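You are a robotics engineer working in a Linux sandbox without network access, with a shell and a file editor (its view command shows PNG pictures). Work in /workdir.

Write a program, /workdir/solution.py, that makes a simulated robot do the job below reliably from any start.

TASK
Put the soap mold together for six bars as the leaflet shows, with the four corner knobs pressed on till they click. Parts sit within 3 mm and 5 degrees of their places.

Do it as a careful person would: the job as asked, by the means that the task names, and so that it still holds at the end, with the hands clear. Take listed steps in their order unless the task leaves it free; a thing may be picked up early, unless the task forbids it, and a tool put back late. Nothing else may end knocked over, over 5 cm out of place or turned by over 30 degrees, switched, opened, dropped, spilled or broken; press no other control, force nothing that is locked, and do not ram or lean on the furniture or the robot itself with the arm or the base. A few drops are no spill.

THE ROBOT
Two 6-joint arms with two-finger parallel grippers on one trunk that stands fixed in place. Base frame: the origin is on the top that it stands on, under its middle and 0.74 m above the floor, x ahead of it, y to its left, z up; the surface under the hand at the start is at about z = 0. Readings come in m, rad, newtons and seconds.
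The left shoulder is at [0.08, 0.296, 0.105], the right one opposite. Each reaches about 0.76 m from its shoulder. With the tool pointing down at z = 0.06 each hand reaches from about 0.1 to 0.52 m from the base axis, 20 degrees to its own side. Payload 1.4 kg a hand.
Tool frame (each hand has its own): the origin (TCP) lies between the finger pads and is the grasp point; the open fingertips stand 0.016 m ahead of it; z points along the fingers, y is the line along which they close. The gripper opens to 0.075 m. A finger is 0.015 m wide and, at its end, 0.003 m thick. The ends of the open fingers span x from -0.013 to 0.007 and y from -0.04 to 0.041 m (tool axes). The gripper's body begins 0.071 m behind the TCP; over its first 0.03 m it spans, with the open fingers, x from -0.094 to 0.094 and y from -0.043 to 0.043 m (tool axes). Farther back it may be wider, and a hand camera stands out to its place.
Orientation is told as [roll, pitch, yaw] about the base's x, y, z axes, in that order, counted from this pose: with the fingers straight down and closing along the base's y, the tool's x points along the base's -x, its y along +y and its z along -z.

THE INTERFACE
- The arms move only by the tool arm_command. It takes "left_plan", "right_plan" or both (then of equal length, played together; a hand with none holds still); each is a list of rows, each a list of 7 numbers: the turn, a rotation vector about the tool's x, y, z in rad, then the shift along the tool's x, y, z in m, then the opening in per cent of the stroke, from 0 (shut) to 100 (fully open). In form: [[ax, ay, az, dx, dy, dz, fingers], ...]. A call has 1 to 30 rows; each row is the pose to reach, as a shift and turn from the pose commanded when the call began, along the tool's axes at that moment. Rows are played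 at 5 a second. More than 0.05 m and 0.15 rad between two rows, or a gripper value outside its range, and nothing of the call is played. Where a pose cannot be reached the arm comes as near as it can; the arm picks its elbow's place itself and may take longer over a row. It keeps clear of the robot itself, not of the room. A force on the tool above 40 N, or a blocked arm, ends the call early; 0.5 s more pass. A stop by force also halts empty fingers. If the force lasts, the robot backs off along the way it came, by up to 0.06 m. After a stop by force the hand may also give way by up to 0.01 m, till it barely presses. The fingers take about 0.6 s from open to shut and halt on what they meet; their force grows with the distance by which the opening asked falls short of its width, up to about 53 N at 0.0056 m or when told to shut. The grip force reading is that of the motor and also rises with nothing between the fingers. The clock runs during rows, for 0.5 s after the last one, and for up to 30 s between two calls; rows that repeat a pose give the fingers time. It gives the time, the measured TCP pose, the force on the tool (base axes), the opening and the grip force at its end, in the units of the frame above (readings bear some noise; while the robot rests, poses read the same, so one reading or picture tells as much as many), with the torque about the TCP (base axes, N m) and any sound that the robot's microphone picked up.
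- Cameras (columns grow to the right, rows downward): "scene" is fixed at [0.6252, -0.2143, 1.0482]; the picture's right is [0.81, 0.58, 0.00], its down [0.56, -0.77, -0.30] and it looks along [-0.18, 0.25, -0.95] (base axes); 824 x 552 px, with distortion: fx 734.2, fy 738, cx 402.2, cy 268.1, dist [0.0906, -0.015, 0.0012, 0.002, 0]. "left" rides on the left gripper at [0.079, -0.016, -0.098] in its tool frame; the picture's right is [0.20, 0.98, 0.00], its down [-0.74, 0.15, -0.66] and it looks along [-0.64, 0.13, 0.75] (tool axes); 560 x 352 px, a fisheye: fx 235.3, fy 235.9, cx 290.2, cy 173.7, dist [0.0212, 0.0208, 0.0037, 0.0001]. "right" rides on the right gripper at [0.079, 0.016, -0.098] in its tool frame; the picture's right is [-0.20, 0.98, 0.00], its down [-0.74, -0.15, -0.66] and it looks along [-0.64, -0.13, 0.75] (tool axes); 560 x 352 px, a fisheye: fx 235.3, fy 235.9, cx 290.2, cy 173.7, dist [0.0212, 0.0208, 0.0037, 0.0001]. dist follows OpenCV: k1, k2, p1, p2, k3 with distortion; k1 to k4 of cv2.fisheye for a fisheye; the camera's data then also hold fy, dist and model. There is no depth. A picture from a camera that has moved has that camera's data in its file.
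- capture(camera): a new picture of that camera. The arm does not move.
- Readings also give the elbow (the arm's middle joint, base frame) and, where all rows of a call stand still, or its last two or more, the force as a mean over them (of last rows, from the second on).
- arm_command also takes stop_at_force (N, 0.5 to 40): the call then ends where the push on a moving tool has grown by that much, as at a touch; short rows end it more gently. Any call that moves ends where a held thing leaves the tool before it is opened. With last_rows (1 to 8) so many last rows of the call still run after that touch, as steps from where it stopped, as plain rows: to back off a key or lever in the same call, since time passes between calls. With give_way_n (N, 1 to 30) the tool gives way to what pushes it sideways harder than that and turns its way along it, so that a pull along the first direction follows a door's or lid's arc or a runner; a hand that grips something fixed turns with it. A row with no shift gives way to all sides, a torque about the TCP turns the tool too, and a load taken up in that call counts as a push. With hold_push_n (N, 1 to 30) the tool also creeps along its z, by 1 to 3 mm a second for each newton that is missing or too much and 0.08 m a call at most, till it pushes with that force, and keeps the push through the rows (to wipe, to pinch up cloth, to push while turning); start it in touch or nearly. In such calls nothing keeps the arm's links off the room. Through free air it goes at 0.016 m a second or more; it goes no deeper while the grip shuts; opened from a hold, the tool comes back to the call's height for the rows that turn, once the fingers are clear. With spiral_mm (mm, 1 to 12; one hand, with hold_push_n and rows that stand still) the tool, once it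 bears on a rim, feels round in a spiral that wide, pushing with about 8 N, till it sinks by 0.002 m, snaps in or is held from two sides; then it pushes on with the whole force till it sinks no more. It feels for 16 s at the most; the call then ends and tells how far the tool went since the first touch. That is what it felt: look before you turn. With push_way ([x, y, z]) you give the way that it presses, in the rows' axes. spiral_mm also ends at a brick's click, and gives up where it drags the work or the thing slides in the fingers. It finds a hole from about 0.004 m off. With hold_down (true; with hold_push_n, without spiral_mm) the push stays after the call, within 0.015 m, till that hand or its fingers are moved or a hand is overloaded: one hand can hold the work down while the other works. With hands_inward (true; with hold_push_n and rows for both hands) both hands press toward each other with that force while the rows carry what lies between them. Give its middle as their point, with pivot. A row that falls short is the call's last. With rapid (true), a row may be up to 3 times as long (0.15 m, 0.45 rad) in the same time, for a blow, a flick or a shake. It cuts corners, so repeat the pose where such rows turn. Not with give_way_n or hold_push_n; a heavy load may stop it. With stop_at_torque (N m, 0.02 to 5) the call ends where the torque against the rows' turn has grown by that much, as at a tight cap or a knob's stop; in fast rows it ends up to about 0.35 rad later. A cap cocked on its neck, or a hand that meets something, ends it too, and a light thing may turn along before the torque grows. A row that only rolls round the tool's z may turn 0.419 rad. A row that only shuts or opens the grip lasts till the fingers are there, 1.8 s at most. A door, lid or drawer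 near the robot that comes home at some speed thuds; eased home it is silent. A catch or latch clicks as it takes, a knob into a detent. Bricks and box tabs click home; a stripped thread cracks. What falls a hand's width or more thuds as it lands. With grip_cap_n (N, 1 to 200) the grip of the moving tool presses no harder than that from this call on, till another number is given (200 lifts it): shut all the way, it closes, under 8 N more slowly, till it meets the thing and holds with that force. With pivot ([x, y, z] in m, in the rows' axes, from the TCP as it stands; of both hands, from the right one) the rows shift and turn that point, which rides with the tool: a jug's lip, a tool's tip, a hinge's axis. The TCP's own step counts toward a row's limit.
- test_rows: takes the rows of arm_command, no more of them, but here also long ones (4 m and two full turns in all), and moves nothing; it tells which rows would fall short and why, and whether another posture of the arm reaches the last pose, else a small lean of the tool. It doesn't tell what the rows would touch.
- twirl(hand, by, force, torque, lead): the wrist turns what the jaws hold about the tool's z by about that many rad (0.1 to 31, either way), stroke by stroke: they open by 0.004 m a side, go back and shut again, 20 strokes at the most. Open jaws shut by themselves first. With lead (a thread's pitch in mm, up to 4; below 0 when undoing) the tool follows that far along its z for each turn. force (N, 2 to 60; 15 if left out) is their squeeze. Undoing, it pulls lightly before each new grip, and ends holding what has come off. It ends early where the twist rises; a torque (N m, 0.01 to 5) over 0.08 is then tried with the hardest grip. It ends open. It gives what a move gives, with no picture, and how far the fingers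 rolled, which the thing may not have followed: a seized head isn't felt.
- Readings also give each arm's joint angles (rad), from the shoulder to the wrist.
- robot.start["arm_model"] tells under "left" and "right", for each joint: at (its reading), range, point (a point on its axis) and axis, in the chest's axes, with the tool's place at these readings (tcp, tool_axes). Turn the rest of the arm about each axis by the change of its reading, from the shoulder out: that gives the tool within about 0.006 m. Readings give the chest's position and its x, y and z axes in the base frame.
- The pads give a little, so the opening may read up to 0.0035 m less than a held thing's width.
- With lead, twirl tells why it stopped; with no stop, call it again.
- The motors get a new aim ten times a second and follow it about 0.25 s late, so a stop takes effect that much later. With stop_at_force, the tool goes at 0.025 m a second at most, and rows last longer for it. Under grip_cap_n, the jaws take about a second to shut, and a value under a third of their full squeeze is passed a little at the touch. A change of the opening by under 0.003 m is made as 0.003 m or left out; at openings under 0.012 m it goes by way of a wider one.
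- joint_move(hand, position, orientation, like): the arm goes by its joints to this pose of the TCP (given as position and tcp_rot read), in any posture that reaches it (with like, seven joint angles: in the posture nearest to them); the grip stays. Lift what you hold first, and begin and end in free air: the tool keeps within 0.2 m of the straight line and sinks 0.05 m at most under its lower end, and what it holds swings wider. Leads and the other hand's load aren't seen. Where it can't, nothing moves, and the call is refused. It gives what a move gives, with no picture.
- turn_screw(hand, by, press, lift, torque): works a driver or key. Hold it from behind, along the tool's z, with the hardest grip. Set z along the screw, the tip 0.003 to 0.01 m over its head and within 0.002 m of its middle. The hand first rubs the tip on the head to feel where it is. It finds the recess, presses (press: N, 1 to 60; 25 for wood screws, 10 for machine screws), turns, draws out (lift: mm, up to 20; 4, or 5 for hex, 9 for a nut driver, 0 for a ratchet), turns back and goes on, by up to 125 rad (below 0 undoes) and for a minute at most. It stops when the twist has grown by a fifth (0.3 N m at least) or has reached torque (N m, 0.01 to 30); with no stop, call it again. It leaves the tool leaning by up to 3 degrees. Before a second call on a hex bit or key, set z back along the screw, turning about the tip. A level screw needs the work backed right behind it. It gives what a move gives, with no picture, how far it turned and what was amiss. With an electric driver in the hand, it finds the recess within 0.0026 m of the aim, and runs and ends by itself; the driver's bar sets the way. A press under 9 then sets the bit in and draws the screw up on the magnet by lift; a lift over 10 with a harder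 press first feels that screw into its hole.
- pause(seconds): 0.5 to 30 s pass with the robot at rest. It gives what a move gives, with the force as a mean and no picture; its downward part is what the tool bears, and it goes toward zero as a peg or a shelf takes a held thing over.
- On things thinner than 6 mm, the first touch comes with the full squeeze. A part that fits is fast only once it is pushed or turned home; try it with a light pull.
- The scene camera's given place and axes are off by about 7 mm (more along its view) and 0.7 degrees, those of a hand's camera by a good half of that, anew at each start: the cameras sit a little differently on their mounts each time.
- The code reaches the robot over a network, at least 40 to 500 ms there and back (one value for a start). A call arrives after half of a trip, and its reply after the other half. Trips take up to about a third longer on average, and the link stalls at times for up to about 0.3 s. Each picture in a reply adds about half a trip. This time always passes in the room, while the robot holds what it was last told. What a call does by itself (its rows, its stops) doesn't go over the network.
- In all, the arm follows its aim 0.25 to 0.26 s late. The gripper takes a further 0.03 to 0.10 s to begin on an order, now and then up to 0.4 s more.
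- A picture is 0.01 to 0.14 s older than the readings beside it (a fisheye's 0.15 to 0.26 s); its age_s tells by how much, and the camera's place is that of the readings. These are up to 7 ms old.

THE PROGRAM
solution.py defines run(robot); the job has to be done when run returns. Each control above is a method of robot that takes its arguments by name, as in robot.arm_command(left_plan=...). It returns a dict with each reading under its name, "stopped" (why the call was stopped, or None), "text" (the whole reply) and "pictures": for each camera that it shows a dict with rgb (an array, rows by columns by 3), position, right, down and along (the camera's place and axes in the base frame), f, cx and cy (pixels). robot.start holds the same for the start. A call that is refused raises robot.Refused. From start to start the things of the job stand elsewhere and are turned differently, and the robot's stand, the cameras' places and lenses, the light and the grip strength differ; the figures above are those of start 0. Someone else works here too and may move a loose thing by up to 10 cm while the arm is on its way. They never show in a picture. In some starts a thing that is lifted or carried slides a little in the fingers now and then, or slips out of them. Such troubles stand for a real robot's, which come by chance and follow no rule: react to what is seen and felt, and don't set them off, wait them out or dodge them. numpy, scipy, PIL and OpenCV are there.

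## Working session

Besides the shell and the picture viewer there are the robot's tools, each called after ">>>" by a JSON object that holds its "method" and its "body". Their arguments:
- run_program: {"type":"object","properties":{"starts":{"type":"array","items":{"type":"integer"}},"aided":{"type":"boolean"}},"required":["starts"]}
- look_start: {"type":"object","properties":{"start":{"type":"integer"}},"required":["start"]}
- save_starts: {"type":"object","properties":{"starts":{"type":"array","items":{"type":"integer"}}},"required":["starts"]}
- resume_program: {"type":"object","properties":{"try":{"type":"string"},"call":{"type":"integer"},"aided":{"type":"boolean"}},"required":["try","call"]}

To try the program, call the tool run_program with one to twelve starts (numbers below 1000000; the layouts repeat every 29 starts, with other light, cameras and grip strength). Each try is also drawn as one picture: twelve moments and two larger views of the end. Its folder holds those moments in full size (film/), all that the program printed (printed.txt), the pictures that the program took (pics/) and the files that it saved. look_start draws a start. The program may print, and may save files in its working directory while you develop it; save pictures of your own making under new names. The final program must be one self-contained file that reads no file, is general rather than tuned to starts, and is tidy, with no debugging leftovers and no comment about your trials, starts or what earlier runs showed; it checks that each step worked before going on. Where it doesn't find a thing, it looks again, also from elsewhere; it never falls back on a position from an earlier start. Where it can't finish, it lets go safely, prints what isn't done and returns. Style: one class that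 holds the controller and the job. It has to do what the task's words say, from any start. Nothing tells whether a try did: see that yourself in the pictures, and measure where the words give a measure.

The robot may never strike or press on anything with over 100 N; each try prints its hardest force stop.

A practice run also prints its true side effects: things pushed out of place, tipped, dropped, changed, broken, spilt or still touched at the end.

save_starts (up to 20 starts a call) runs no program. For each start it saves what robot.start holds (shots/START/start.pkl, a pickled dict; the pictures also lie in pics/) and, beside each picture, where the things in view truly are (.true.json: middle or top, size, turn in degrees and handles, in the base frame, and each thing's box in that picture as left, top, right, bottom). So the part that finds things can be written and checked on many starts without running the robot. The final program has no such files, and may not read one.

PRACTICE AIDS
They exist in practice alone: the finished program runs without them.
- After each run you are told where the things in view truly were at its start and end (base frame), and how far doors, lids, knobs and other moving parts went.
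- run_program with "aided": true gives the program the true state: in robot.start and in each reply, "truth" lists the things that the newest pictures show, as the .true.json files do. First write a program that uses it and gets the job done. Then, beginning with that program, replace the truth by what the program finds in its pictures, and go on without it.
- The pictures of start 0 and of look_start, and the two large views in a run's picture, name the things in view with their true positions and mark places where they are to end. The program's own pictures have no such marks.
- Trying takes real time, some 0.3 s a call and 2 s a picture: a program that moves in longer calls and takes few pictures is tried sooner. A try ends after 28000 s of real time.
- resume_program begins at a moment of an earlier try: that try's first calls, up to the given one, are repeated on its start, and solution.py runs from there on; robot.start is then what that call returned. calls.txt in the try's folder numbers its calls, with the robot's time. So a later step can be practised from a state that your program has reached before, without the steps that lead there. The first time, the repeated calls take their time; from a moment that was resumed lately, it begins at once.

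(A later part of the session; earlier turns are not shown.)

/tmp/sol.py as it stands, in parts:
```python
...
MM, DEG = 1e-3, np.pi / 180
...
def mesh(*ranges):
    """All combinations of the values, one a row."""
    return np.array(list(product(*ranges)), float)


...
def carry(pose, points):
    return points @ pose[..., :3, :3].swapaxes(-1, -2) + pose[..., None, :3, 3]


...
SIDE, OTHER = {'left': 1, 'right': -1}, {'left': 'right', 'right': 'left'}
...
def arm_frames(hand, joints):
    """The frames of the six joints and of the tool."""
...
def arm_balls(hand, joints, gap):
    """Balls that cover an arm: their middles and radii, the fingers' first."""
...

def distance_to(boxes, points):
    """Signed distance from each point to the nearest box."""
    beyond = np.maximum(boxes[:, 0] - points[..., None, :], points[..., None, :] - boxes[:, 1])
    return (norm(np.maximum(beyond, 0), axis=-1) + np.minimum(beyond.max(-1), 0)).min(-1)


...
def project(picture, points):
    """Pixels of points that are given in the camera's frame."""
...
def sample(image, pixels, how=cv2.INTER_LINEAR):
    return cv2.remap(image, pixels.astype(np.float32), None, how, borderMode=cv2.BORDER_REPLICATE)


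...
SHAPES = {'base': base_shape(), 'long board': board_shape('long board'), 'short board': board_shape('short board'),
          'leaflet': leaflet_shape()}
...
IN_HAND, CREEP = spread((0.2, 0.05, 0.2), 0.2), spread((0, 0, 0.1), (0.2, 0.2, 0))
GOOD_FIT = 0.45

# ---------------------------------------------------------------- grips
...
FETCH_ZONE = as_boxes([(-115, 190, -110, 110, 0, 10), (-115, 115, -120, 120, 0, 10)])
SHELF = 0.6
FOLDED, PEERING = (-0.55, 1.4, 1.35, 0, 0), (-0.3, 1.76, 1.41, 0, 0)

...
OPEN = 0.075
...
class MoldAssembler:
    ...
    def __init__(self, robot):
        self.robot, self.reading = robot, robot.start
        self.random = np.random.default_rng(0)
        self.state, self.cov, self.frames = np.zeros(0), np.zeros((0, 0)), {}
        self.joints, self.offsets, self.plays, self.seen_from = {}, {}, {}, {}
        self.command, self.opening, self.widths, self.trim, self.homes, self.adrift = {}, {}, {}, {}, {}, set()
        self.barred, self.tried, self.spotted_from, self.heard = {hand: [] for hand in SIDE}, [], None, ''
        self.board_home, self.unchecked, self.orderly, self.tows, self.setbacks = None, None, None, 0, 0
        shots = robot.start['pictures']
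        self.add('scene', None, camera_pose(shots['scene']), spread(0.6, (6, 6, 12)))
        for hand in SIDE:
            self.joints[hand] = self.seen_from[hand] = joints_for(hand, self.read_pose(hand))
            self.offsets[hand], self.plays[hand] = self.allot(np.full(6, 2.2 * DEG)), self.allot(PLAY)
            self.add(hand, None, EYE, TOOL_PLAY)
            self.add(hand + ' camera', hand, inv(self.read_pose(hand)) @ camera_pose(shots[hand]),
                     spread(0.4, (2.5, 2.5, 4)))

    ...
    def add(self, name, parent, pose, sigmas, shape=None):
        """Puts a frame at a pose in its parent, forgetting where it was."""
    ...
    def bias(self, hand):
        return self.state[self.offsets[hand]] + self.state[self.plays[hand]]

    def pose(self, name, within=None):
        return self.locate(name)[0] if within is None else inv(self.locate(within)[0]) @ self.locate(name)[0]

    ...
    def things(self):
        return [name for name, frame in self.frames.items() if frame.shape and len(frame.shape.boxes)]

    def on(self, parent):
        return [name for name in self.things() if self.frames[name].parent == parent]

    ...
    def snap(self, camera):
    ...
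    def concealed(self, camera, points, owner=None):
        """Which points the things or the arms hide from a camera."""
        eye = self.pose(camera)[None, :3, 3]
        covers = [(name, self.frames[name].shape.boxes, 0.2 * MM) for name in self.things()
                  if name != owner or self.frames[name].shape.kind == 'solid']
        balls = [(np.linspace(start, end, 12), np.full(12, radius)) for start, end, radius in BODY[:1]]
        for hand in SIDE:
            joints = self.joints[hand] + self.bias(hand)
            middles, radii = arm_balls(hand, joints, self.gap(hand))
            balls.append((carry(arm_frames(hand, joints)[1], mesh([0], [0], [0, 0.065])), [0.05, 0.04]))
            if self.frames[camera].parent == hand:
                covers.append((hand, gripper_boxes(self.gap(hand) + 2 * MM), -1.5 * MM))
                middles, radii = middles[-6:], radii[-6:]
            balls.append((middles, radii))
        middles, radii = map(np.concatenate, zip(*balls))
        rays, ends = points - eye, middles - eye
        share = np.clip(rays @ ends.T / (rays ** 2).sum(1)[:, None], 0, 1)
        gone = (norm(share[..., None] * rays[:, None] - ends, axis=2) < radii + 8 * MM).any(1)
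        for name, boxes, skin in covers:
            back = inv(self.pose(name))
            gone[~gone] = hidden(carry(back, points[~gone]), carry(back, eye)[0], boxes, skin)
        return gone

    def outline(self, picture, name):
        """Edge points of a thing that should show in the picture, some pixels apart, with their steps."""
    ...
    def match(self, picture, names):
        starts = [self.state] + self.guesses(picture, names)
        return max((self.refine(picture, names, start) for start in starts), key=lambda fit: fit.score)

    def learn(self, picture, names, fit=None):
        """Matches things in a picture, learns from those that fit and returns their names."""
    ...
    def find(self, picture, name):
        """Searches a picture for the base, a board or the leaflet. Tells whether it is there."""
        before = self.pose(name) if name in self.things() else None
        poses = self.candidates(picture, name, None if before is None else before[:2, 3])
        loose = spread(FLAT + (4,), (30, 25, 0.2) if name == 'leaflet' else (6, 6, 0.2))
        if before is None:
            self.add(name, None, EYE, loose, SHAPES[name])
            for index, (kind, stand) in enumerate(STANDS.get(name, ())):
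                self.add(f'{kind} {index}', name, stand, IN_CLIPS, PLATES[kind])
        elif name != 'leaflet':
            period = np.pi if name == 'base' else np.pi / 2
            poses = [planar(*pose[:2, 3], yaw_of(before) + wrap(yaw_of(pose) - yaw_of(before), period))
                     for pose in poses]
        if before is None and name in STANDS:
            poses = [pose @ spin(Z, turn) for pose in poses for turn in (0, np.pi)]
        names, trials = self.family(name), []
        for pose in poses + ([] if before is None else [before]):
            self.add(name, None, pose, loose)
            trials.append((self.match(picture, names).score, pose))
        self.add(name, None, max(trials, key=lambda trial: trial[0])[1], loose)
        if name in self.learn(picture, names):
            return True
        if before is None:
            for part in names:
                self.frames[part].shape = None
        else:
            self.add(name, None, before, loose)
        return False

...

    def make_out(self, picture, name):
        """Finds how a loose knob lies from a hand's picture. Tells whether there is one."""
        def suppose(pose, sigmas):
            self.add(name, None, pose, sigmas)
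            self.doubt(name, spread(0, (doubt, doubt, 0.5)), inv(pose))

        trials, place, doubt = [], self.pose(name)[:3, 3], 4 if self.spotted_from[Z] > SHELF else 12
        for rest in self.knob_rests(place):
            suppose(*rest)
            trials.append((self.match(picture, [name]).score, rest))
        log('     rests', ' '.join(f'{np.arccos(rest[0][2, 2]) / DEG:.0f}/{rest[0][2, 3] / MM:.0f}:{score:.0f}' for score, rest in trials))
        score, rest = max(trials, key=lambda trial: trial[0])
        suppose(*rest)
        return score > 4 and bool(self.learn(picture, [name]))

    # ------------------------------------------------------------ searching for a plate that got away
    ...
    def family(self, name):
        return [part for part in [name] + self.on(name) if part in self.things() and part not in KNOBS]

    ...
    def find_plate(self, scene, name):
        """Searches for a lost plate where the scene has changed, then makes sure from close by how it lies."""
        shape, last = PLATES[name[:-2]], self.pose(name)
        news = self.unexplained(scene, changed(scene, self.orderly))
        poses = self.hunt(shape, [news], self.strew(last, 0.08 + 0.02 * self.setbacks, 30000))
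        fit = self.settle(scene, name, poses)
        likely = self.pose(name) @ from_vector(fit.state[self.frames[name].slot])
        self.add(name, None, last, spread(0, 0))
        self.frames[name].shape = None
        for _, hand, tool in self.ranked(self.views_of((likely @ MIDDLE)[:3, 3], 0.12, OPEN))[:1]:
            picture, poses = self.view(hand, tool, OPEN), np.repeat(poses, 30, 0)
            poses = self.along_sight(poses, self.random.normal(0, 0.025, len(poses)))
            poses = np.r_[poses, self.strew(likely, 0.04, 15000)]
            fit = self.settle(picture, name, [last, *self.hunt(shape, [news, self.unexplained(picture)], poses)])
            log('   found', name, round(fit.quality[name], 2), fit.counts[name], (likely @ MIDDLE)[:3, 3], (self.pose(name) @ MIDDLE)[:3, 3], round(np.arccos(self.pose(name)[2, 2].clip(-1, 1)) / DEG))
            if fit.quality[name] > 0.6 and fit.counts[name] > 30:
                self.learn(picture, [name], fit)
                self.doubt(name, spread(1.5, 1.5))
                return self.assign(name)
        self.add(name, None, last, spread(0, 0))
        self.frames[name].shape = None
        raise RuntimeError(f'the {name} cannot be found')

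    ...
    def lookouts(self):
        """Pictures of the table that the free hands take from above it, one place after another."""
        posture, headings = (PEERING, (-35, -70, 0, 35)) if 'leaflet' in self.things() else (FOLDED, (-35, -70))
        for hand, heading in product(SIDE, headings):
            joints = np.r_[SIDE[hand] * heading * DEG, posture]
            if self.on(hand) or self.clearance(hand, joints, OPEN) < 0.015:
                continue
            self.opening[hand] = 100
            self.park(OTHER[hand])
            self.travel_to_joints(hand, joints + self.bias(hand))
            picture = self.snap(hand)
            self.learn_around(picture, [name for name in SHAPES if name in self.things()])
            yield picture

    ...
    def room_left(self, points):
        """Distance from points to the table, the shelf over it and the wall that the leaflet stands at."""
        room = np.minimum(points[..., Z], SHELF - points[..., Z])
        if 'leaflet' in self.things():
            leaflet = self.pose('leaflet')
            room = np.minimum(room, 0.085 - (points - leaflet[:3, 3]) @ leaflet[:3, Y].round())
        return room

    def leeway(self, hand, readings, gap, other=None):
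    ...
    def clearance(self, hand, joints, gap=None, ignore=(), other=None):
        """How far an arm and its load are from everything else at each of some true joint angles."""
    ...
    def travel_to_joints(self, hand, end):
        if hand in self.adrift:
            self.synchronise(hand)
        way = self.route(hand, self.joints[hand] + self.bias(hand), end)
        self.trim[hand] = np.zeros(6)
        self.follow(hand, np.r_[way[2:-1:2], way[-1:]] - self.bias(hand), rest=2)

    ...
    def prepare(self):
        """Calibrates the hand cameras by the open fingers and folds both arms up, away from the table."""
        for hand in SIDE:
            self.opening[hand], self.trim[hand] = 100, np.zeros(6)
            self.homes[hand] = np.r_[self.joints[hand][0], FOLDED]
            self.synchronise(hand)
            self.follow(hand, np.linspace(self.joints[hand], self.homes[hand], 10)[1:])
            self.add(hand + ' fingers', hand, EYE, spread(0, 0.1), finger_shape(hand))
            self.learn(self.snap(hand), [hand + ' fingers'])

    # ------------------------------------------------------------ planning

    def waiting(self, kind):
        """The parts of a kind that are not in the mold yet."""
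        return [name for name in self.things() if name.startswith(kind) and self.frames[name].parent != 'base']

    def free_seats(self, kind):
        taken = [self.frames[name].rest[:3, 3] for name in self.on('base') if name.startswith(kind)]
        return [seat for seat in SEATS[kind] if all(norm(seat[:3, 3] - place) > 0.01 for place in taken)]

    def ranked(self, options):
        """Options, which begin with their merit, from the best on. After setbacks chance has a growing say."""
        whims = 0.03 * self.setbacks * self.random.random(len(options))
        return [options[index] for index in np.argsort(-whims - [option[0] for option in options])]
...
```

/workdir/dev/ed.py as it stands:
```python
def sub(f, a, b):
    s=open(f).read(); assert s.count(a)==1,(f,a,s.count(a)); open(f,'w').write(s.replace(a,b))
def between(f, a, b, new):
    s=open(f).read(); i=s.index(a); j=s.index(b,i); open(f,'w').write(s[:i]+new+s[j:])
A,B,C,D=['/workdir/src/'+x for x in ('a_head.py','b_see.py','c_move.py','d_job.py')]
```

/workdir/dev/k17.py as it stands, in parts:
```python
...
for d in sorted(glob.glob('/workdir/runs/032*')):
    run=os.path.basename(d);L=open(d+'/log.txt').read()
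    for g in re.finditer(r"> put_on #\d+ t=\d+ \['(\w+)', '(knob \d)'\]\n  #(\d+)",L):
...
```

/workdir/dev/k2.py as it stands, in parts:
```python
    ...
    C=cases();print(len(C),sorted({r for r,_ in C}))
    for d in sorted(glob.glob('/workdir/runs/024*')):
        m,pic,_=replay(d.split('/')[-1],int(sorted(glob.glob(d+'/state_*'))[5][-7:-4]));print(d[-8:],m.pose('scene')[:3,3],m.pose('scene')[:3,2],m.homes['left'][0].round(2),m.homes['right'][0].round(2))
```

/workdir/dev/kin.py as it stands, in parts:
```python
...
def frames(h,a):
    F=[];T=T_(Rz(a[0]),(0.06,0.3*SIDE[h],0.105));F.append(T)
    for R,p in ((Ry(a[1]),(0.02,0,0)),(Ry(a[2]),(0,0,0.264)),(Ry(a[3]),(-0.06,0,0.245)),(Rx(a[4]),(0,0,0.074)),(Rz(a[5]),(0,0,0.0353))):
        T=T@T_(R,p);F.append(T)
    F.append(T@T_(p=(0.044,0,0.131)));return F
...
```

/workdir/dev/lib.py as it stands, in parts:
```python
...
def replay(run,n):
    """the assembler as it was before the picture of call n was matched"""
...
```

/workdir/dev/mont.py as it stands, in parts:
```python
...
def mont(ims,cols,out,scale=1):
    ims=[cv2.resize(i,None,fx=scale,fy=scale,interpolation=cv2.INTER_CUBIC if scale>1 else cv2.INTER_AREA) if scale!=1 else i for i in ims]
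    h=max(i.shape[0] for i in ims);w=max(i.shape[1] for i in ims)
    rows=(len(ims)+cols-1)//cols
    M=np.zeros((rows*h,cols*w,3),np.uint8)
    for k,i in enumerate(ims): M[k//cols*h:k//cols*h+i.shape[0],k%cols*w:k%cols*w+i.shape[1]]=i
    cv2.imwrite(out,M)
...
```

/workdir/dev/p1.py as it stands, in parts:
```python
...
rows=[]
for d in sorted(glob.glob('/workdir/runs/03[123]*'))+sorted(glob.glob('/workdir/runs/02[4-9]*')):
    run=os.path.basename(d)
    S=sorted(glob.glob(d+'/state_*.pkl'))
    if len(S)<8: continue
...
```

```bash
cd /workdir/dev; export OMP_NUM_THREADS=1 OPENBLAS_NUM_THREADS=1
cat > p2.py <<'EOF'
from lib import *
from scipy.optimize import least_squares
log=lambda *a:None
def ground(m,pic,px,z=0):
    V=inv(m.pose('scene'))
    return least_squares(lambda p: project(pic,carry(V,np.array([[p[0],p[1],z]])))[0]-px,[0.3,0.]).x.round(3)
m,pic,names=replay('033_start370',395)
for px in [(1550,535),(1460,830),(508,85),(95,710),(730,180)]: print(px,ground(m,pic,np.array(px)/2))
m,pic,names=replay('033_start366',23)
for px in [(1130,137),(1640,420),(1640,795),(1270,1100),(210,520)]: print(px,ground(m,pic,np.array(px)/2))
def shadow(m,hand,joints,points):
    eye=m.pose('scene')[None,:3,3]
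    middles,radii=arm_balls(hand,joints,OPEN)
    middles=np.r_[middles,carry(arm_frames(hand, joints)[1], mesh([0], [0], [0, 0.065]))];radii=np.r_[radii,.05,.04]
    rays, ends = points - eye, middles - eye
    share = np.clip(rays @ ends.T / (rays ** 2).sum(1)[:, None], 0, 1)
    return (norm(share[..., None] * rays[:, None] - ends, axis=2) < radii + 8 * MM).any(1).mean()
for d in sorted(glob.glob('/workdir/runs/03[123]*'))+sorted(glob.glob('/workdir/runs/024*')):
    run=os.path.basename(d)
    S=sorted(glob.glob(d+'/state_*.pkl'))
    if len(S)<8: continue
    m,pic,names=replay(run,int(S[4][-7:-4]))
    if 'leaflet' not in m.things(): continue
    table=mesh(np.arange(0.1,0.6,0.02),np.arange(-0.26,0.65,0.02),[0.02]);table=table[m.room_left(table+[0,0,.3])>0.1]
    out=[]
    for hand in SIDE:
        h0=m.homes[hand][0]
        turns=(0,30,60,90) if hand=='right' and h0<0.5 and m.homes['left'][0]<0.5 else (0,30) if h0>0.5 else (0,)
        out.append(hand+' '+' '.join('/'.join(f'{100*shadow(m,hand,np.r_[h0+SIDE[hand]*t*DEG,P],table):.0f}' for P in (FOLDED,PEERING)) for t in turns))
    print(run,m.pose('scene')[:3,3].round(2),*out)
EOF
python3 p2.py
```

```text
(1550, 535) [ 0.762 -0.42 ]
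(1460, 830) [ 0.438 -0.44 ]
(508, 85) [0.721 0.792]
(95, 710) [-0.074  0.768]
(730, 180) [0.734 0.514]
(1130, 137) [1.149 0.445]
(1640, 420) [ 1.146 -0.134]
(1640, 795) [ 0.801 -0.349]
(1270, 1100) [ 0.452 -0.349]
(210, 520) [0.149 0.438]
031_start290 [ 0.73 -0.22  1.02] left 0/1 right 0/1 0/0 0/0 0/0
031_start292 [0.09 0.31 1.09] left 11/10 5/3 right 0/0
031_start293 [ 0.3  -0.34  1.04] left 0/0 right 6/7 0/0 0/0 0/0
031_start295 [ 0.62 -0.21  1.03] left 0/0 right 0/2 0/0 0/0 0/0
031_start299 [ 0.59 -0.52  1.34] left 0/1 right 2/7 0/0 0/0 0/0
031_start301 [ 0.42 -0.31  1.04] left 0/1 right 3/5 0/0 0/0 0/0
031_start302 [ 0.64 -0.32  1.06] left 0/0 right 0/3 0/0 0/0 0/0
031_start303 [ 0.43 -0.18  1.08] left 0/1 right 0/1 0/0 0/0 0/0
031_start304 [ 0.54 -0.17  1.07] left 0/3 right 0/1 0/0 0/0 0/0
031_start306 [ 0.51 -0.2   1.08] left 0/2 right 0/1 0/0 0/0 0/0
032_start322 [ 0.42 -0.21  1.08] left 0/1 right 1/2 0/0 0/0 0/0
032_start326 [ 0.48 -0.33  1.06] left 0/0 right 2/5 0/0 0/0 0/0
032_start331 [ 0.34 -0.31  1.06] left 0/0 right 4/5 0/0 0/0 0/0
032_start332 [ 0.5  -0.19  1.09] left 0/1 right 0/1 0/0 0/0 0/0
032_start336 [ 0.37 -0.21  1.05] left 0/2 right 1/1 0/0 0/0 0/0
032_start337 [-0.08 -0.62  1.14] left 0/0 right 33/29 29/20 22/13 20/11
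032_start338 [ 0.53 -0.34  1.41] left 0/2 right 2/4 0/0 0/0 0/0
032_start340 [ 0.47 -0.24  1.12] left 0/1 right 1/2 0/0 0/0 0/0
032_start341 [-0.16 -0.29  0.88] left 8/9 13/10 right 7/6
032_start342 [ 0.49 -0.2   1.06] left 0/2 right 0/2 0/0 0/0 0/0
032_start343 [ 0.45 -0.3   1.09] left 0/1 right 2/4 0/0 0/0 0/0
032_start344 [ 0.06 -0.08  1.05] left 3/6 5/4 right 0/0
033_start350 [ 0.09 -0.14  1.05] left 2/4 2/2 right 0/0
033_start351 [ 0.35 -0.32  1.06] left 0/0 right 4/6 0/0 0/0 0/0
033_start353 [ 0.46 -0.17  1.06] left 0/2 right 0/1 0/0 0/0 0/0
033_start360 [ 0.2  -0.21  1.05] left 1/2 right 1/2 0/0 0/0 0/0
033_start361 [-0.2  -0.32  1.22] left 1/2 right 11/8 7/4 10/5 14/7
033_start362 [ 0.42 -0.21  1.07] left 0/1 right 1/2 0/0 0/0 0/0
033_start365 [ 0.28 -0.33  1.02] left 0/0 right 6/7 0/0 0/0 0/0
033_start366 [ 0.01 -0.51  0.79] left 0/0 right 71/48 64/34 47/18 33/13
033_start370 [-0.06  0.05  1.44] left 11/9 10/7 right 0/0
033_start373 [ 0.11 -0.08  1.09] left 2/5 2/2 right 0/0
033_start374 [ 0.72 -0.23  1.05] left 0/1 right 0/2 0/0 0/0 0/0
033_start376 [ 0.65 -0.2   1.1 ] left 0/1 right 0/1 0/0 0/0 0/0
024_start117 [ 0.49 -0.21  1.08] left 0/2 right 1/2 0/0 0/0 0/0
024_start120 [ 0.56 -0.27  1.08] left 0/0 right 1/3 0/0 0/0 0/0
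024_start122 [-0.2  -0.57  1.07] left 1/1 right 39/33 39/27 35/20 35/18
024_start123 [ 0.16 -0.22  1.05] left 1/3 right 2/2 0/0 0/0 0/0
024_start124 [ 0.22 -0.34  1.39] left 1/2 right 5/5 0/0 0/0 0/0
024_start126 [ 0.64 -0.28  1.05] left 0/1 right 0/3 0/0 0/0 0/0
024_start131 [ 0.69 -0.33  1.  ] left 0/0 right 0/3 0/0 0/0 0/0
024_start136 [ 0.62 -0.29  1.08] left 0/1 right 0/3 0/0 0/0 0/0
024_start137 [ 0.25 -0.31  1.07] left 0/1 right 5/5 0/0 0/0 0/0
024_start143 [ 0.43 -0.2   1.07] left 0/2 right 1/1 0/0 0/0 0/0
```

```bash
cd /workdir/dev; export OMP_NUM_THREADS=1 OPENBLAS_NUM_THREADS=1
python3 - <<'EOF'
import glob,re,collections
R=collections.defaultdict(list)
for f in sorted(glob.glob('/workdir/runs/0[23]*/log.txt')):
    run=f.split('/')[3];first=True;insurvey=False
    for l in open(f):
        if l.startswith('> survey'): insurvey=True
        if l.startswith('   at ') or l.startswith('!!'): insurvey=False;first=False
        g=re.match(r'  #(\d+) t=\d+ (scene|\w+ camera): (.*)',l)
        if g and insurvey:
            q=[(a,float(b),int(c)) for a,b,c in re.findall(r'(\w+)=([\d.]+)/(\d+)',g.group(3))]
            if not q or sum(a in('base','long_board','short_board','leaflet') for a,_,_ in q)!=1: continue
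            mean=sum(b*c for _,b,c in q)/sum(c for *_,c in q)
            R[q[0][0],g.group(2)=='scene'].append((round(mean,2),q[0][1],q[0][2],run,g.group(1),first))
for k,v in R.items():
    v.sort();print(k,len(v));seen=collections.Counter()
    out=[]
    for x in v:
        seen[x[3]]+=1
        if seen[x[3]]<=1: out.append(x)
    for x in out[:9]: print('   ',*x)
EOF
cat > p3.py <<'EOF'
from lib import *
import re
log=lambda *a:None
for d in sorted(glob.glob('/workdir/runs/03[123]*'))+sorted(glob.glob('/workdir/runs/024*')):
    run=os.path.basename(d)
    L=open(d+'/log.txt').read().split('\n')
    for i,l in enumerate(L):
        if not l.strip().startswith('rests'): continue
        best=max([float(x.split(':')[1]) for x in l.split()[1:]])
        g=re.match(r'  #(\d+) t=\d+ (\w+) camera: (knob_\d)=([\d.]+)',L[i+1])
        if not g or best<0: continue
        if best>27 and i%5: continue
        m,pic,names=replay(run,int(g.group(1)));name=g.group(3).replace('_',' ')
        if not hasattr(m,'spotted_from') or m.spotted_from is None: continue
        if name not in names: m.learn(pic,names)
        try: ok=m.make_out(pic,name)
        except Exception as e: print(run,e);continue
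        view=m.pose(name,pic.camera)
        light=pic.smooth.max(2)
        inner=sample(light,project(pic,carry(view,mesh([-.008,0,.008],[-.008,0,.008],[-.005,0,.005])))[None])
        print(run,g.group(1),best,ok,m.pose(name)[:3,3],'in',np.median(inner).round(),'pic',np.percentile(light,[50,75]).round(),'ratio',(np.median(inner)/np.percentile(light,75)).round(2),flush=True)
EOF
python3 p3.py > /tmp/p3.txt 2>&1; sort -k3 -n /tmp/p3.txt | head -30; echo; awk '{print $NF, $0}' /tmp/p3.txt | sort -n | tail -22 | cut -d' ' -f2-
```

```text
('base', True) 1123
    0.27 0.27 88 033_start366 7 True
    0.43 0.43 83 024_start122 7 True
    0.65 0.65 324 032_start343 21 False
    0.67 0.67 318 022_start23 38 False
    0.67 0.67 382 031_start290 21 False
    0.71 0.71 337 033_start361 7 True
    0.71 0.71 387 033_start373 23 False
    0.73 0.73 376 032_start322 7 True
    0.73 0.73 401 021_start20 23 False
('long_board', True) 1123
    0.7 0.7 393 022_start13 416 False
    0.73 0.73 249 024_start122 303 False
    0.74 0.7 361 032_start341 71 False
    0.74 0.74 387 031_start293 232 False
    0.74 0.74 393 033_start351 364 False
    0.75 0.75 378 024_start137 288 False
    0.75 0.75 386 032_start331 210 False
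    0.75 0.75 392 032_start326 290 False
    0.75 0.75 403 021_start24 321 False
('short_board', True) 1123
    0.49 0.53 163 033_start366 7 True
    0.73 0.73 419 021_start20 327 False
    0.74 0.7 415 023_start13 147 False
    0.75 0.75 325 022_start5 544 False
    0.75 0.75 435 032_start326 365 False
    0.76 0.75 341 033_start361 268 False
    0.76 0.76 299 029_start122 382 False
    0.76 0.76 300 033_start370 518 False
    0.77 0.77 290 024_start122 341 False
('leaflet', True) 1123
    0.46 0.46 176 022_start5 7 True
    0.69 0.69 181 032_start338 409 False
    0.69 0.69 196 033_start366 7 True
    0.7 0.7 160 030_start200 7 True
    0.71 0.71 168 033_start360 7 True
    0.72 0.72 143 033_start361 22 False
    0.72 0.72 226 021_start20 7 True
    0.74 0.74 180 022_start23 24 False
    0.75 0.75 164 021_start10 7 True
('short_board', False) 1
    0.87 0.87 133 023_start5 201 False
('long_board', False) 1
    0.83 0.83 222 024_start117 204 False
('base', False) 2
    0.67 0.67 332 033_start366 9 True
    0.75 0.75 328 024_start122 9 True
032_start337 404 0.0 False [ 0.068 -0.009  0.015] in 114.0 pic [139. 187.] ratio 0.61
032_start337 408 0.0 False [0.043 0.209 0.008] in 92.0 pic [165. 226.] ratio 0.41
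032_start337 673 0.0 False [0.083 0.211 0.008] in 60.0 pic [152. 213.] ratio 0.28
032_start337 675 0.0 False [ 0.068 -0.011  0.018] in 83.0 pic [158. 207.] ratio 0.4
031_start292 274 1.0 False [0.336 0.356 0.025] in 142.0 pic [176. 214.] ratio 0.66
032_start337 393 1.0 False [ 0.068 -0.009  0.015] in 77.0 pic [150. 204.] ratio 0.38
032_start337 474 1.0 False [-0.094 -0.069  0.015] in 217.0 pic [187. 226.] ratio 0.96
032_start337 494 1.0 False [0.042 0.205 0.015] in 124.0 pic [166. 227.] ratio 0.54
032_start337 687 1.0 False [-0.092 -0.065  0.015] in 205.0 pic [178. 215.] ratio 0.95
024_start122 487 2.0 False [ 0.138 -0.292  0.008] in 175.0 pic [180. 195.] ratio 0.9
024_start122 497 2.0 False [ 0.138 -0.292  0.008] in 151.0 pic [157. 170.] ratio 0.89
032_start337 331 2.0 False [-0.094 -0.071  0.015] in 213.0 pic [191. 233.] ratio 0.91
032_start337 587 3.0 False [0.042 0.205 0.015] in 115.0 pic [160. 216.] ratio 0.53
024_start122 468 6.0 False [ 0.138 -0.292  0.008] in 71.0 pic [177. 192.] ratio 0.37
033_start370 573 6.0 True [0.531 0.435 0.015] in 238.0 pic [200. 244.] ratio 0.98
033_start370 491 7.0 True [0.484 0.411 0.025] in 185.0 pic [175. 223.] ratio 0.83
024_start122 478 8.0 False [ 0.138 -0.292  0.008] in 174.0 pic [177. 191.] ratio 0.91
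033_start370 520 10.0 True [0.523 0.371 0.015] in 129.0 pic [173. 226.] ratio 0.57
033_start370 547 10.0 True [0.527 0.375 0.015] in 128.0 pic [180. 237.] ratio 0.54
032_start340 429 11.0 True [0.121 0.223 0.015] in 39.0 pic [143. 211.] ratio 0.18
032_start340 442 12.0 True [0.116 0.222 0.018] in 37.0 pic [ 99. 148.] ratio 0.25
033_start370 397 13.0 True [0.527 0.407 0.015] in 106.0 pic [180. 233.] ratio 0.45
033_start370 453 13.0 True [0.526 0.427 0.015] in 116.0 pic [189. 232.] ratio 0.5
033_start370 425 14.0 True [0.527 0.406 0.015] in 121.0 pic [177. 224.] ratio 0.54
024_start136 440 15.0 True [0.119 0.217 0.019] in 39.0 pic [167. 221.] ratio 0.18
024_start137 459 15.0 True [0.12  0.22  0.015] in 44.0 pic [128. 179.] ratio 0.25
032_start332 311 15.0 True [0.093 0.08  0.015] in 39.0 pic [148. 210.] ratio 0.19
032_start332 417 15.0 True [0.095 0.08  0.015] in 39.0 pic [145. 204.] ratio 0.19
032_start340 370 15.0 True [0.098 0.023 0.015] in 37.0 pic [145. 190.] ratio 0.2
032_start326 399 18.0 True [0.128 0.219 0.015] in 35.0 pic [136. 180.] ratio 0.2

     rests 0/18:35 88/25:-4 88/25:6 88/25:14 88/25:10 88/25:-1 88/25:-7
     rests 0/18:22 88/25:4 88/25:-2 88/25:0 88/25:14 88/25:11 88/25:0
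     rests 0/18:34 88/25:-0 88/25:4 88/25:14 88/25:13 88/25:1 88/25:0
     rests 0/18:29 88/25:1 88/25:12 88/25:11 88/25:-4 88/25:-5 88/25:1
     rests 0/18:35 88/25:4 88/25:1 88/25:3 88/25:5 88/25:3 88/25:1
     rests 0/18:38 88/25:0 88/25:5 88/25:13 88/25:12 88/25:3 88/25:1
     rests 0/18:33 88/25:2 88/25:13 88/25:13 88/25:1 88/25:3 88/25:2
     rests 0/18:34 88/25:-3 88/25:10 88/25:13 88/25:3 88/25:1 88/25:2
     rests 0/18:35 88/25:13 88/25:16 88/25:2 88/25:1 88/25:-1 88/25:2
     rests 0/18:36 88/25:1 88/25:15 88/25:13 88/25:-1 88/25:-1 88/25:2
     rests 0/18:36 88/25:1 88/25:6 88/25:12 88/25:12 88/25:-0 88/25:2
     rests 0/18:31 88/25:-2 88/25:8 88/25:12 88/25:2 88/25:1 88/25:3
     rests 0/18:34 88/25:-1 88/25:12 88/25:13 88/25:4 88/25:0 88/25:3
     rests 0/18:36 88/25:1 88/25:12 88/25:14 88/25:4 88/25:-3 88/25:3
     rests 0/18:33 88/25:1 88/25:11 88/25:12 88/25:3 88/25:2 88/25:4
     rests 0/18:33 88/25:1 88/25:7 88/25:9 88/25:2 88/25:6 88/25:4
     rests 0/18:36 88/25:-4 88/25:8 88/25:9 88/25:-2 88/25:-1 88/25:4
     rests 0/18:37 88/25:0 88/25:13 88/25:14 88/25:4 88/25:-3 88/25:4
     rests 0/18:26 88/25:-1 88/25:4 88/25:-1 88/25:2 88/25:1 88/25:5
     rests 0/18:35 88/25:0 88/25:13 88/25:13 88/25:4 88/25:2 88/25:5
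     rests 0/18:36 88/25:1 88/25:13 88/25:15 88/25:7 88/25:-1 88/25:6
     rests 0/18:36 88/25:3 88/25:8 88/25:9 88/25:3 88/25:5 88/25:7
```

```bash
cd /workdir/dev; grep ratio /tmp/p3.txt | awk '$3>=15{print $NF, $0}' | sort -n | tail -12 | cut -d' ' -f2-;  grep -c ratio /tmp/p3.txt; grep -n "^  #7 .*leaflet" ../runs/022_start5/log.txt; grep -n "leaflet=" ../runs/022_start5/log.txt | head -5 | cut -c1-150
python3 -c "
import cv2,numpy as np
from mont import mont
ims=[cv2.imread(f'/workdir/runs/{r}/o007.jpg') for r in ('032_start338','031_start299','033_start361','024_start122','032_start341','033_start373')]
mont(ims,3,'/tmp/vrooms.jpg',0.38)"
```

```text
024_start143 458 34.0 True [0.233 0.005 0.018] in 61.0 pic [154. 184.] ratio 0.33
032_start336 428 18.0 True [0.355 0.123 0.015] in 68.0 pic [174. 204.] ratio 0.33
032_start341 251 26.0 True [0.304 0.371 0.019] in 67.0 pic [161. 201.] ratio 0.33
032_start322 486 36.0 True [0.296 0.057 0.018] in 69.0 pic [177. 201.] ratio 0.34
033_start365 400 21.0 True [0.357 0.117 0.015] in 71.0 pic [183. 213.] ratio 0.34
024_start122 343 21.0 True [0.104 0.034 0.015] in 69.0 pic [143. 192.] ratio 0.36
032_start336 340 28.0 True [0.117 0.006 0.019] in 70.0 pic [147. 195.] ratio 0.36
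031_start304 518 27.0 True [0.205 0.003 0.018] in 76.0 pic [171. 204.] ratio 0.37
024_start126 434 31.0 True [0.224 0.039 0.018] in 89.0 pic [184. 218.] ratio 0.41
032_start326 292 30.0 True [0.359 0.008 0.009] in 92.0 pic [180. 219.] ratio 0.42
024_start126 298 30.0 True [ 0.33  -0.005  0.018] in 100.0 pic [178. 219.] ratio 0.46
033_start370 369 18.0 True [0.472 0.385 0.025] in 197.0 pic [171. 215.] ratio 0.91
108
7:  #7 t=11 scene: leaflet=0.46/176
7:  #7 t=11 scene: leaflet=0.46/176
13:  #8 t=11 scene: leaflet=0.65/179
25:  #25 t=72 scene: leaflet=0.67/179
37:  #38 t=107 scene: leaflet=0.77/179
64:  #62 t=162 scene: leaflet=0.79/179
```

View /tmp/vrooms.jpg

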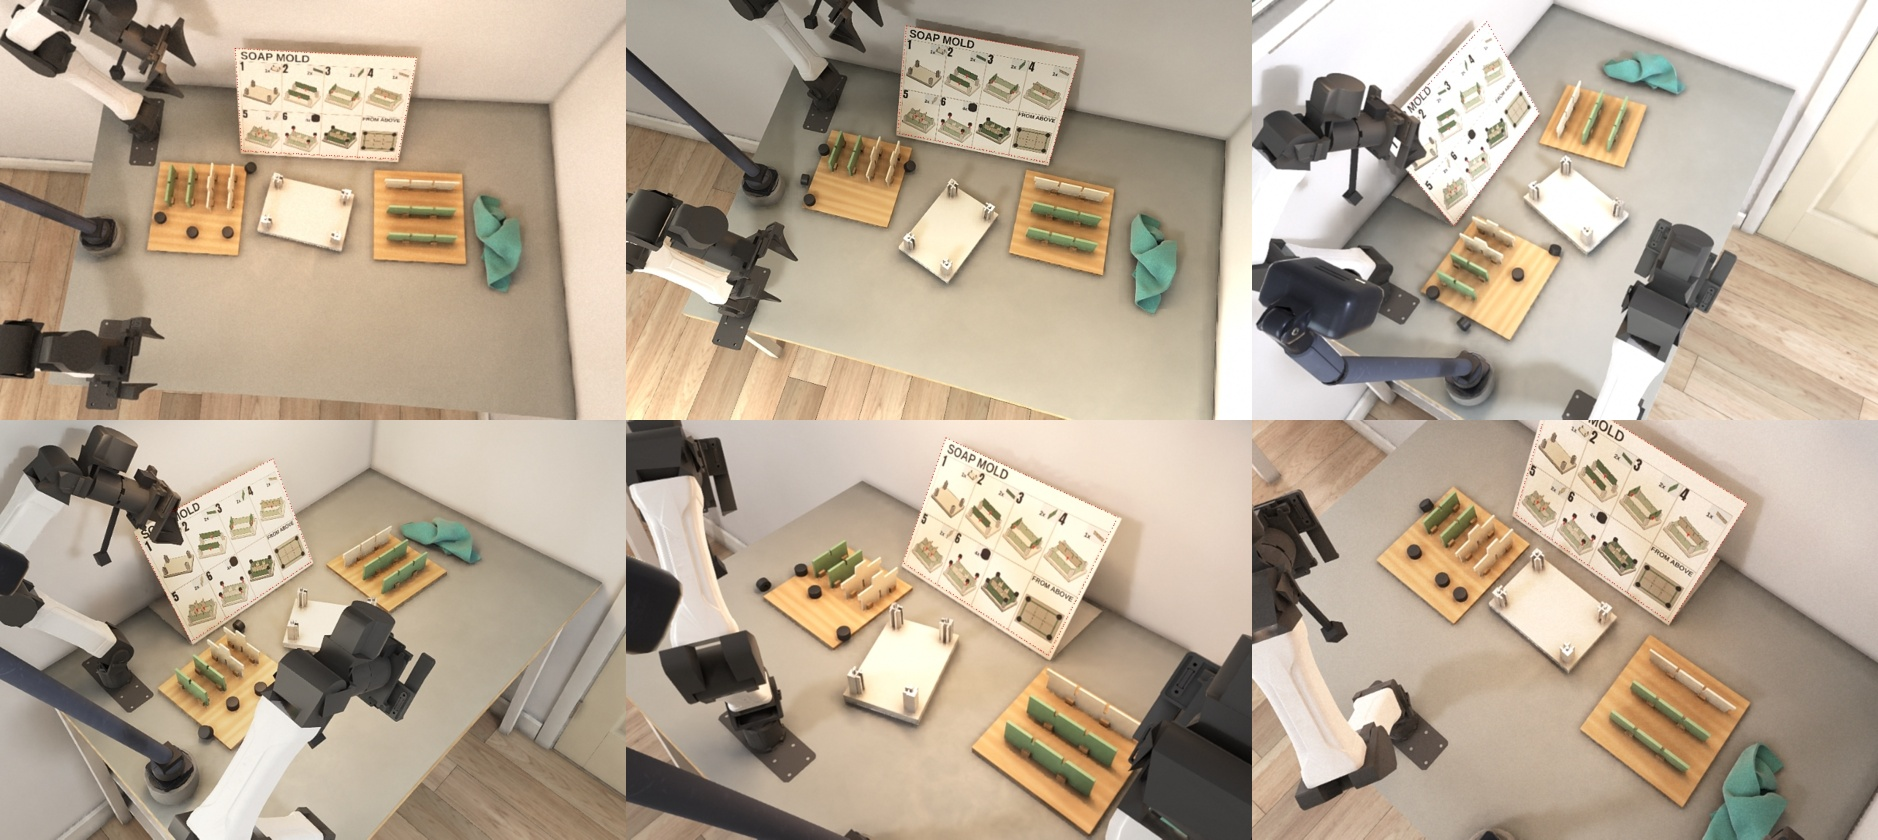

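```bash
cd /workdir/dev; export OMP_NUM_THREADS=1 OPENBLAS_NUM_THREADS=1
python3 - <<'EOF'
from ed import *
sub(A,'''def distance_to(boxes, points):''','''def eclipsed(points, eye, middles, radii):
    """Which of the points some balls hide from the eye, or nearly so."""
    rays, ends = points - eye, middles - eye
    share = np.clip(rays @ ends.T / (rays ** 2).sum(1)[:, None], 0, 1)
    return (norm(share[..., None] * rays[:, None] - ends, axis=2) < radii + 8 * MM).any(1)


def distance_to(boxes, points):''')
sub(B,'''        middles, radii = map(np.concatenate, zip(*balls))
        rays, ends = points - eye, middles - eye
        share = np.clip(rays @ ends.T / (rays ** 2).sum(1)[:, None], 0, 1)
        gone = (norm(share[..., None] * rays[:, None] - ends, axis=2) < radii + 8 * MM).any(1)
''','''        gone = eclipsed(points, eye, *map(np.concatenate, zip(*balls)))
''')
sub(A,"SHELF = 0.6\n","SHELF, CORNER = 0.6, np.array([1.1, 0.42, 0])\n")
sub(C,'''        """Distance from points to the table, the shelf over it and the wall that the leaflet stands at."""
        room = np.minimum(points[..., Z], SHELF - points[..., Z])
        if 'leaflet' in self.things():
            leaflet = self.pose('leaflet')
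            room = np.minimum(room, 0.085 - (points - leaflet[:3, 3]) @ leaflet[:3, Y].round())
        return room
''','''        """Distance from points to the table, the shelf over it and the walls behind the leaflet and to its right."""
        rooms = [points[..., Z], SHELF - points[..., Z]]
        if 'leaflet' in self.things():
            right, back, _, place = self.pose('leaflet')[:3].T
            rooms += [0.085 - (points - place) @ back.round(), CORNER @ abs(right.round()) - points @ right.round()]
        return np.min(rooms, 0)
''')
sub(C,'''        """Pictures of the table that the free hands take from above it, one place after another."""
        posture, headings = (PEERING, (-35, -70, 0, 35)) if 'leaflet' in self.things() else (FOLDED, (-35, -70))
''','''        """Moves the free hands over the table, place by place. Gives the scene camera's picture and the hand's."""
        posture, headings = (PEERING, (-35, -70, 0, 35)) if 'leaflet' in self.things() else (FOLDED, (-30, 0))
''')
sub(C,'''            if self.on(hand) or self.clearance(hand, joints, OPEN) < 0.015:
                continue
''','''            if self.on(hand) or self.clearance(hand, joints, OPEN) < 0.01:
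                continue
''')
sub(C,'''            self.travel_to_joints(hand, joints + self.bias(hand))
            picture = self.snap(hand)
''','''            self.travel_to_joints(hand, joints + self.bias(hand))
            yield self.snap('scene')
            picture = self.snap(hand)
''')
sub(C,'''            self.learn(self.snap(hand), [hand + ' fingers'])
''','''            self.learn(self.snap(hand), [hand + ' fingers'])
        if self.find(self.snap('scene'), 'leaflet'):
            self.homes = {hand: self.out_of_view(hand) for hand in SIDE}

    def out_of_view(self, hand):
        """Where an arm is parked best: where it is or, if it hides less of the table there, turned outward."""
        def shadow(joints):
            return eclipsed(table, self.pose('scene')[:3, 3], *arm_balls(hand, joints, OPEN)).mean()

        table = mesh(np.arange(0.1, 0.9, 0.02), np.arange(-0.26, 0.66, 0.02), [0.12])
        table = table[self.room_left(table) > 0.1] * [1, 1, 0]
        homes = [np.r_[SIDE[hand] * turn * DEG, posture] for turn in (30, 60, 90) for posture in (FOLDED, PEERING)]
        options = [(shadow(home) + 0.04, home) for home in homes if self.clearance(hand, home) > 0.04]
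        return min(options + [(shadow(self.homes[hand]), self.homes[hand])], key=lambda option: option[0])[1]
''')
sub(B,'''        self.add(name, None, max(trials, key=lambda trial: trial[0])[1], loose)
        if name in self.learn(picture, names):
            return True
''','''        self.add(name, None, max(trials, key=lambda trial: trial[0])[1], loose)
        fit = self.match(picture, names)
        if fit.quality[name] > SURE_FIT:
            return bool(self.learn(picture, names, fit))
''')
sub(A,"GOOD_FIT = 0.45\n","GOOD_FIT, SURE_FIT = 0.45, 0.6\n")
sub(C,"if fit.quality[name] > 0.6 and fit.counts[name] > 30:","if fit.quality[name] > SURE_FIT and fit.counts[name] > 30:")
sub(B,'''        return score > 4 and bool(self.learn(picture, [name]))
''','''        return score > 4 and bool(self.learn(picture, [name])) and self.looks_black(picture, name)
''')
sub(B,'''    def make_out(self, picture, name):''','''    def looks_black(self, picture, name):
        """Whether the picture is dark within a knob's outline."""
        inside, light = mesh(*[(-7 * MM, 0, 7 * MM)] * 2, (-4 * MM, 0, 4 * MM)), picture.smooth.max(2)
        pixels = project(picture, carry(self.pose(name, picture.camera), inside))
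        log('     black', round(np.percentile(sample(light, pixels[None]), 80) / np.percentile(light, 75), 2))
        return np.percentile(sample(light, pixels[None]), 80) < 0.6 * np.percentile(light, 75)

    def make_out(self, picture, name):''')
EOF
sed -i 's/^        light=pic.smooth.max(2)/        light=pic.smooth.max(2)/; s/mesh(\[-.008,0,.008\],\[-.008,0,.008\],\[-.005,0,.005\])/mesh([-.007,0,.007],[-.007,0,.007],[-.004,0,.004])/; s/(np.median(inner)\/np.percentile/(np.percentile(inner,80)\/np.percentile/' p3.py
cat > p4.py <<'EOF'
from lib import *
import lib
lib.log=log=lambda *a:None
seen=set()
for d in sorted(glob.glob('/workdir/runs/03[0123]*'))+sorted(glob.glob('/workdir/runs/02[1-9]*')):
    run=os.path.basename(d);st=run.split('start')[1]
    if not os.path.exists(d+'/pic_007.pkl') or st in seen: continue
    seen.add(st)
    m,pic,names=replay(run,7)
    if pic.camera!='scene': continue
    for n,f in m.frames.items():
        if 'fingers' not in n: f.shape=None
    for n in list(SHAPES): m.frames.pop(n,None)
    m.setbacks=0;m.barred={h:[] for h in SIDE}
    out=[]
    for n in ['leaflet']+list(SHAPES)[:3]:
        ok=m.find(pic,n)
        out.append(f"{n[:5]} {m.match(pic,m.family(n)).quality[n]:.2f} {m.pose(n)[:2,3].round(2)}" if ok else n+' NOT FOUND')
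        if n=='leaflet' and ok:
            H={h:m.out_of_view(h) for h in SIDE}
            out+=[f'** {h} {H[h][0]/DEG:.0f} {H[h][1]}' for h in SIDE if H[h] is not m.homes[h]]
    print(run,*out,flush=True)
EOF
python3 p3.py > /tmp/p3.txt 2>&1 &
timeout 560 python3 p4.py > /tmp/p4.txt 2>&1; wait;  grep ratio /tmp/p3.txt | awk '$3>=5{print $NF, $0}' | sort -n | tail -20 | cut -d' ' -f2-; wc -l /tmp/p4.txt; grep -E "NOT|\*\*|Error| 0\.6[0-9] " /tmp/p4.txt
```

```text
033_start365 400 21.0 True [0.357 0.117 0.015] in 73.0 pic [183. 213.] ratio 0.37
024_start122 343 21.0 True [0.104 0.034 0.015] in 70.0 pic [143. 192.] ratio 0.38
024_start126 355 29.0 True [0.185 0.045 0.018] in 71.0 pic [174. 210.] ratio 0.38
032_start322 486 36.0 True [0.296 0.057 0.018] in 70.0 pic [177. 201.] ratio 0.38
032_start336 340 28.0 True [0.117 0.006 0.019] in 71.0 pic [147. 195.] ratio 0.39
032_start338 442 24.0 True [0.355 0.2   0.015] in 56.0 pic [163. 183.] ratio 0.4
031_start304 518 27.0 True [0.205 0.003 0.018] in 79.0 pic [171. 204.] ratio 0.42
024_start126 434 31.0 True [0.224 0.039 0.018] in 91.0 pic [184. 218.] ratio 0.46
024_start126 298 30.0 True [ 0.33  -0.005  0.018] in 100.0 pic [178. 219.] ratio 0.47
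032_start326 292 30.0 True [0.359 0.008 0.009] in 96.0 pic [180. 219.] ratio 0.47
024_start122 468 6.0 False [ 0.138 -0.292  0.008] in 69.0 pic [177. 192.] ratio 0.55
033_start370 491 7.0 False [0.484 0.411 0.025] in 182.0 pic [175. 223.] ratio 0.87
024_start122 478 8.0 False [ 0.138 -0.292  0.008] in 174.0 pic [177. 191.] ratio 0.93
033_start370 520 10.0 False [0.523 0.371 0.015] in 126.0 pic [173. 226.] ratio 0.93
033_start370 369 18.0 False [0.472 0.385 0.025] in 197.0 pic [171. 215.] ratio 0.94
033_start370 397 13.0 False [0.527 0.407 0.015] in 105.0 pic [180. 233.] ratio 0.99
033_start370 425 14.0 False [0.527 0.406 0.015] in 121.0 pic [177. 224.] ratio 1.01
033_start370 453 13.0 False [0.526 0.427 0.015] in 117.0 pic [189. 232.] ratio 1.01
033_start370 547 10.0 False [0.527 0.375 0.015] in 123.0 pic [180. 237.] ratio 1.01
033_start370 573 6.0 False [0.531 0.435 0.015] in 238.0 pic [200. 244.] ratio 1.01
72 /tmp/p4.txt
030_start201 leafl 0.91 [0.52 0.31] ** right -60 -0.3 base 0.85 [ 0.5  -0.02] long  0.71 [0.77 0.07] short 0.75 [0.22 0.06]
030_start203 leafl 0.93 [0.48 0.32] base 0.78 [ 0.53 -0.03] long  0.68 [0.77 0.07] short 0.76 [0.22 0.06]
030_start208 leafl 0.92 [0.43 0.35] base 0.68 [0.49 0.05] long  0.66 [0.75 0.1 ] short 0.73 [0.2  0.09]
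031_start292 leafl 0.98 [0.67 0.24] ** left 90 -0.3 base 0.80 [0.35 0.21] long  0.85 [ 0.43 -0.1 ] short 0.76 [0.41 0.48]
031_start301 leafl 0.96 [0.49 0.37] base 0.74 [0.46 0.11] long  0.67 [0.76 0.11] short 0.72 [0.23 0.11]
032_start337 leafl 0.97 [0.57 0.34] ** right -90 -0.3 base 0.76 [0.49 0.03] long  0.74 [0.77 0.09] short 0.80 [0.21 0.09]
032_start341 leafl 0.95 [0.64 0.21] base 0.77 [0.32 0.2 ] long  0.65 [ 0.39 -0.12] short 0.75 [0.38 0.46]
033_start350 leafl 0.98 [0.66 0.23] base 0.67 [0.34 0.2 ] long  0.79 [ 0.43 -0.1 ] short 0.79 [0.42 0.47]
033_start353 leafl 0.98 [0.45 0.35] base 0.63 [0.5  0.06] long  0.73 [0.77 0.1 ] short 0.78 [0.2  0.09]
033_start360 leafl 0.98 [0.51 0.36] base 0.64 [0.49 0.02] long  0.82 [0.79 0.12] short 0.71 [0.23 0.12]
033_start361 leafl 0.95 [0.51 0.36] ** right -30 -0.3 base 0.62 [0.49 0.03] long  0.80 [0.76 0.11] short 0.65 [0.24 0.11]
033_start365 leafl 0.96 [0.51 0.32] ** right -30 -0.3 base 0.78 [0.5  0.04] long  0.76 [0.75 0.07] short 0.77 [0.23 0.05]
033_start366 leafl 0.81 [0.58 0.36] ** right -90 -0.3 base NOT FOUND long  0.71 [0.79 0.1 ] short board NOT FOUND
033_start373 leafl 0.98 [0.67 0.25] base 0.62 [0.46 0.23] long  0.69 [ 0.43 -0.08] short 0.78 [0.43 0.48]
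021_start20 leafl 0.97 [0.51 0.38] base 0.70 [0.52 0.14] long  0.72 [0.8  0.13] short 0.68 [0.21 0.14]
021_start25 leafl 0.95 [0.64 0.23] ** left 90 -0.3 base 0.85 [0.42 0.22] long  0.77 [ 0.39 -0.09] short 0.79 [0.39 0.47]
021_start27 leafl 0.98 [0.51 0.37] base 0.67 [0.5  0.04] long  0.68 [0.76 0.13] short 0.77 [0.22 0.11]
022_start2 leafl 1.00 [0.63 0.23] ** left 90 -0.3 base 0.88 [0.32 0.2 ] long  0.82 [ 0.4  -0.11] short 0.81 [0.39 0.47]
022_start23 leafl 0.66 [0.51 0.36] base 0.68 [0.49 0.08] long  0.68 [0.75 0.07] short 0.61 [0.23 0.07]
024_start122 leafl 0.96 [0.44 0.34] ** right -90 -0.3 base NOT FOUND long  0.75 [0.78 0.07] short 0.76 [0.22 0.08]
024_start123 leafl 0.98 [0.5  0.37] base 0.63 [0.51 0.04] long  0.79 [0.79 0.13] short board NOT FOUND
```

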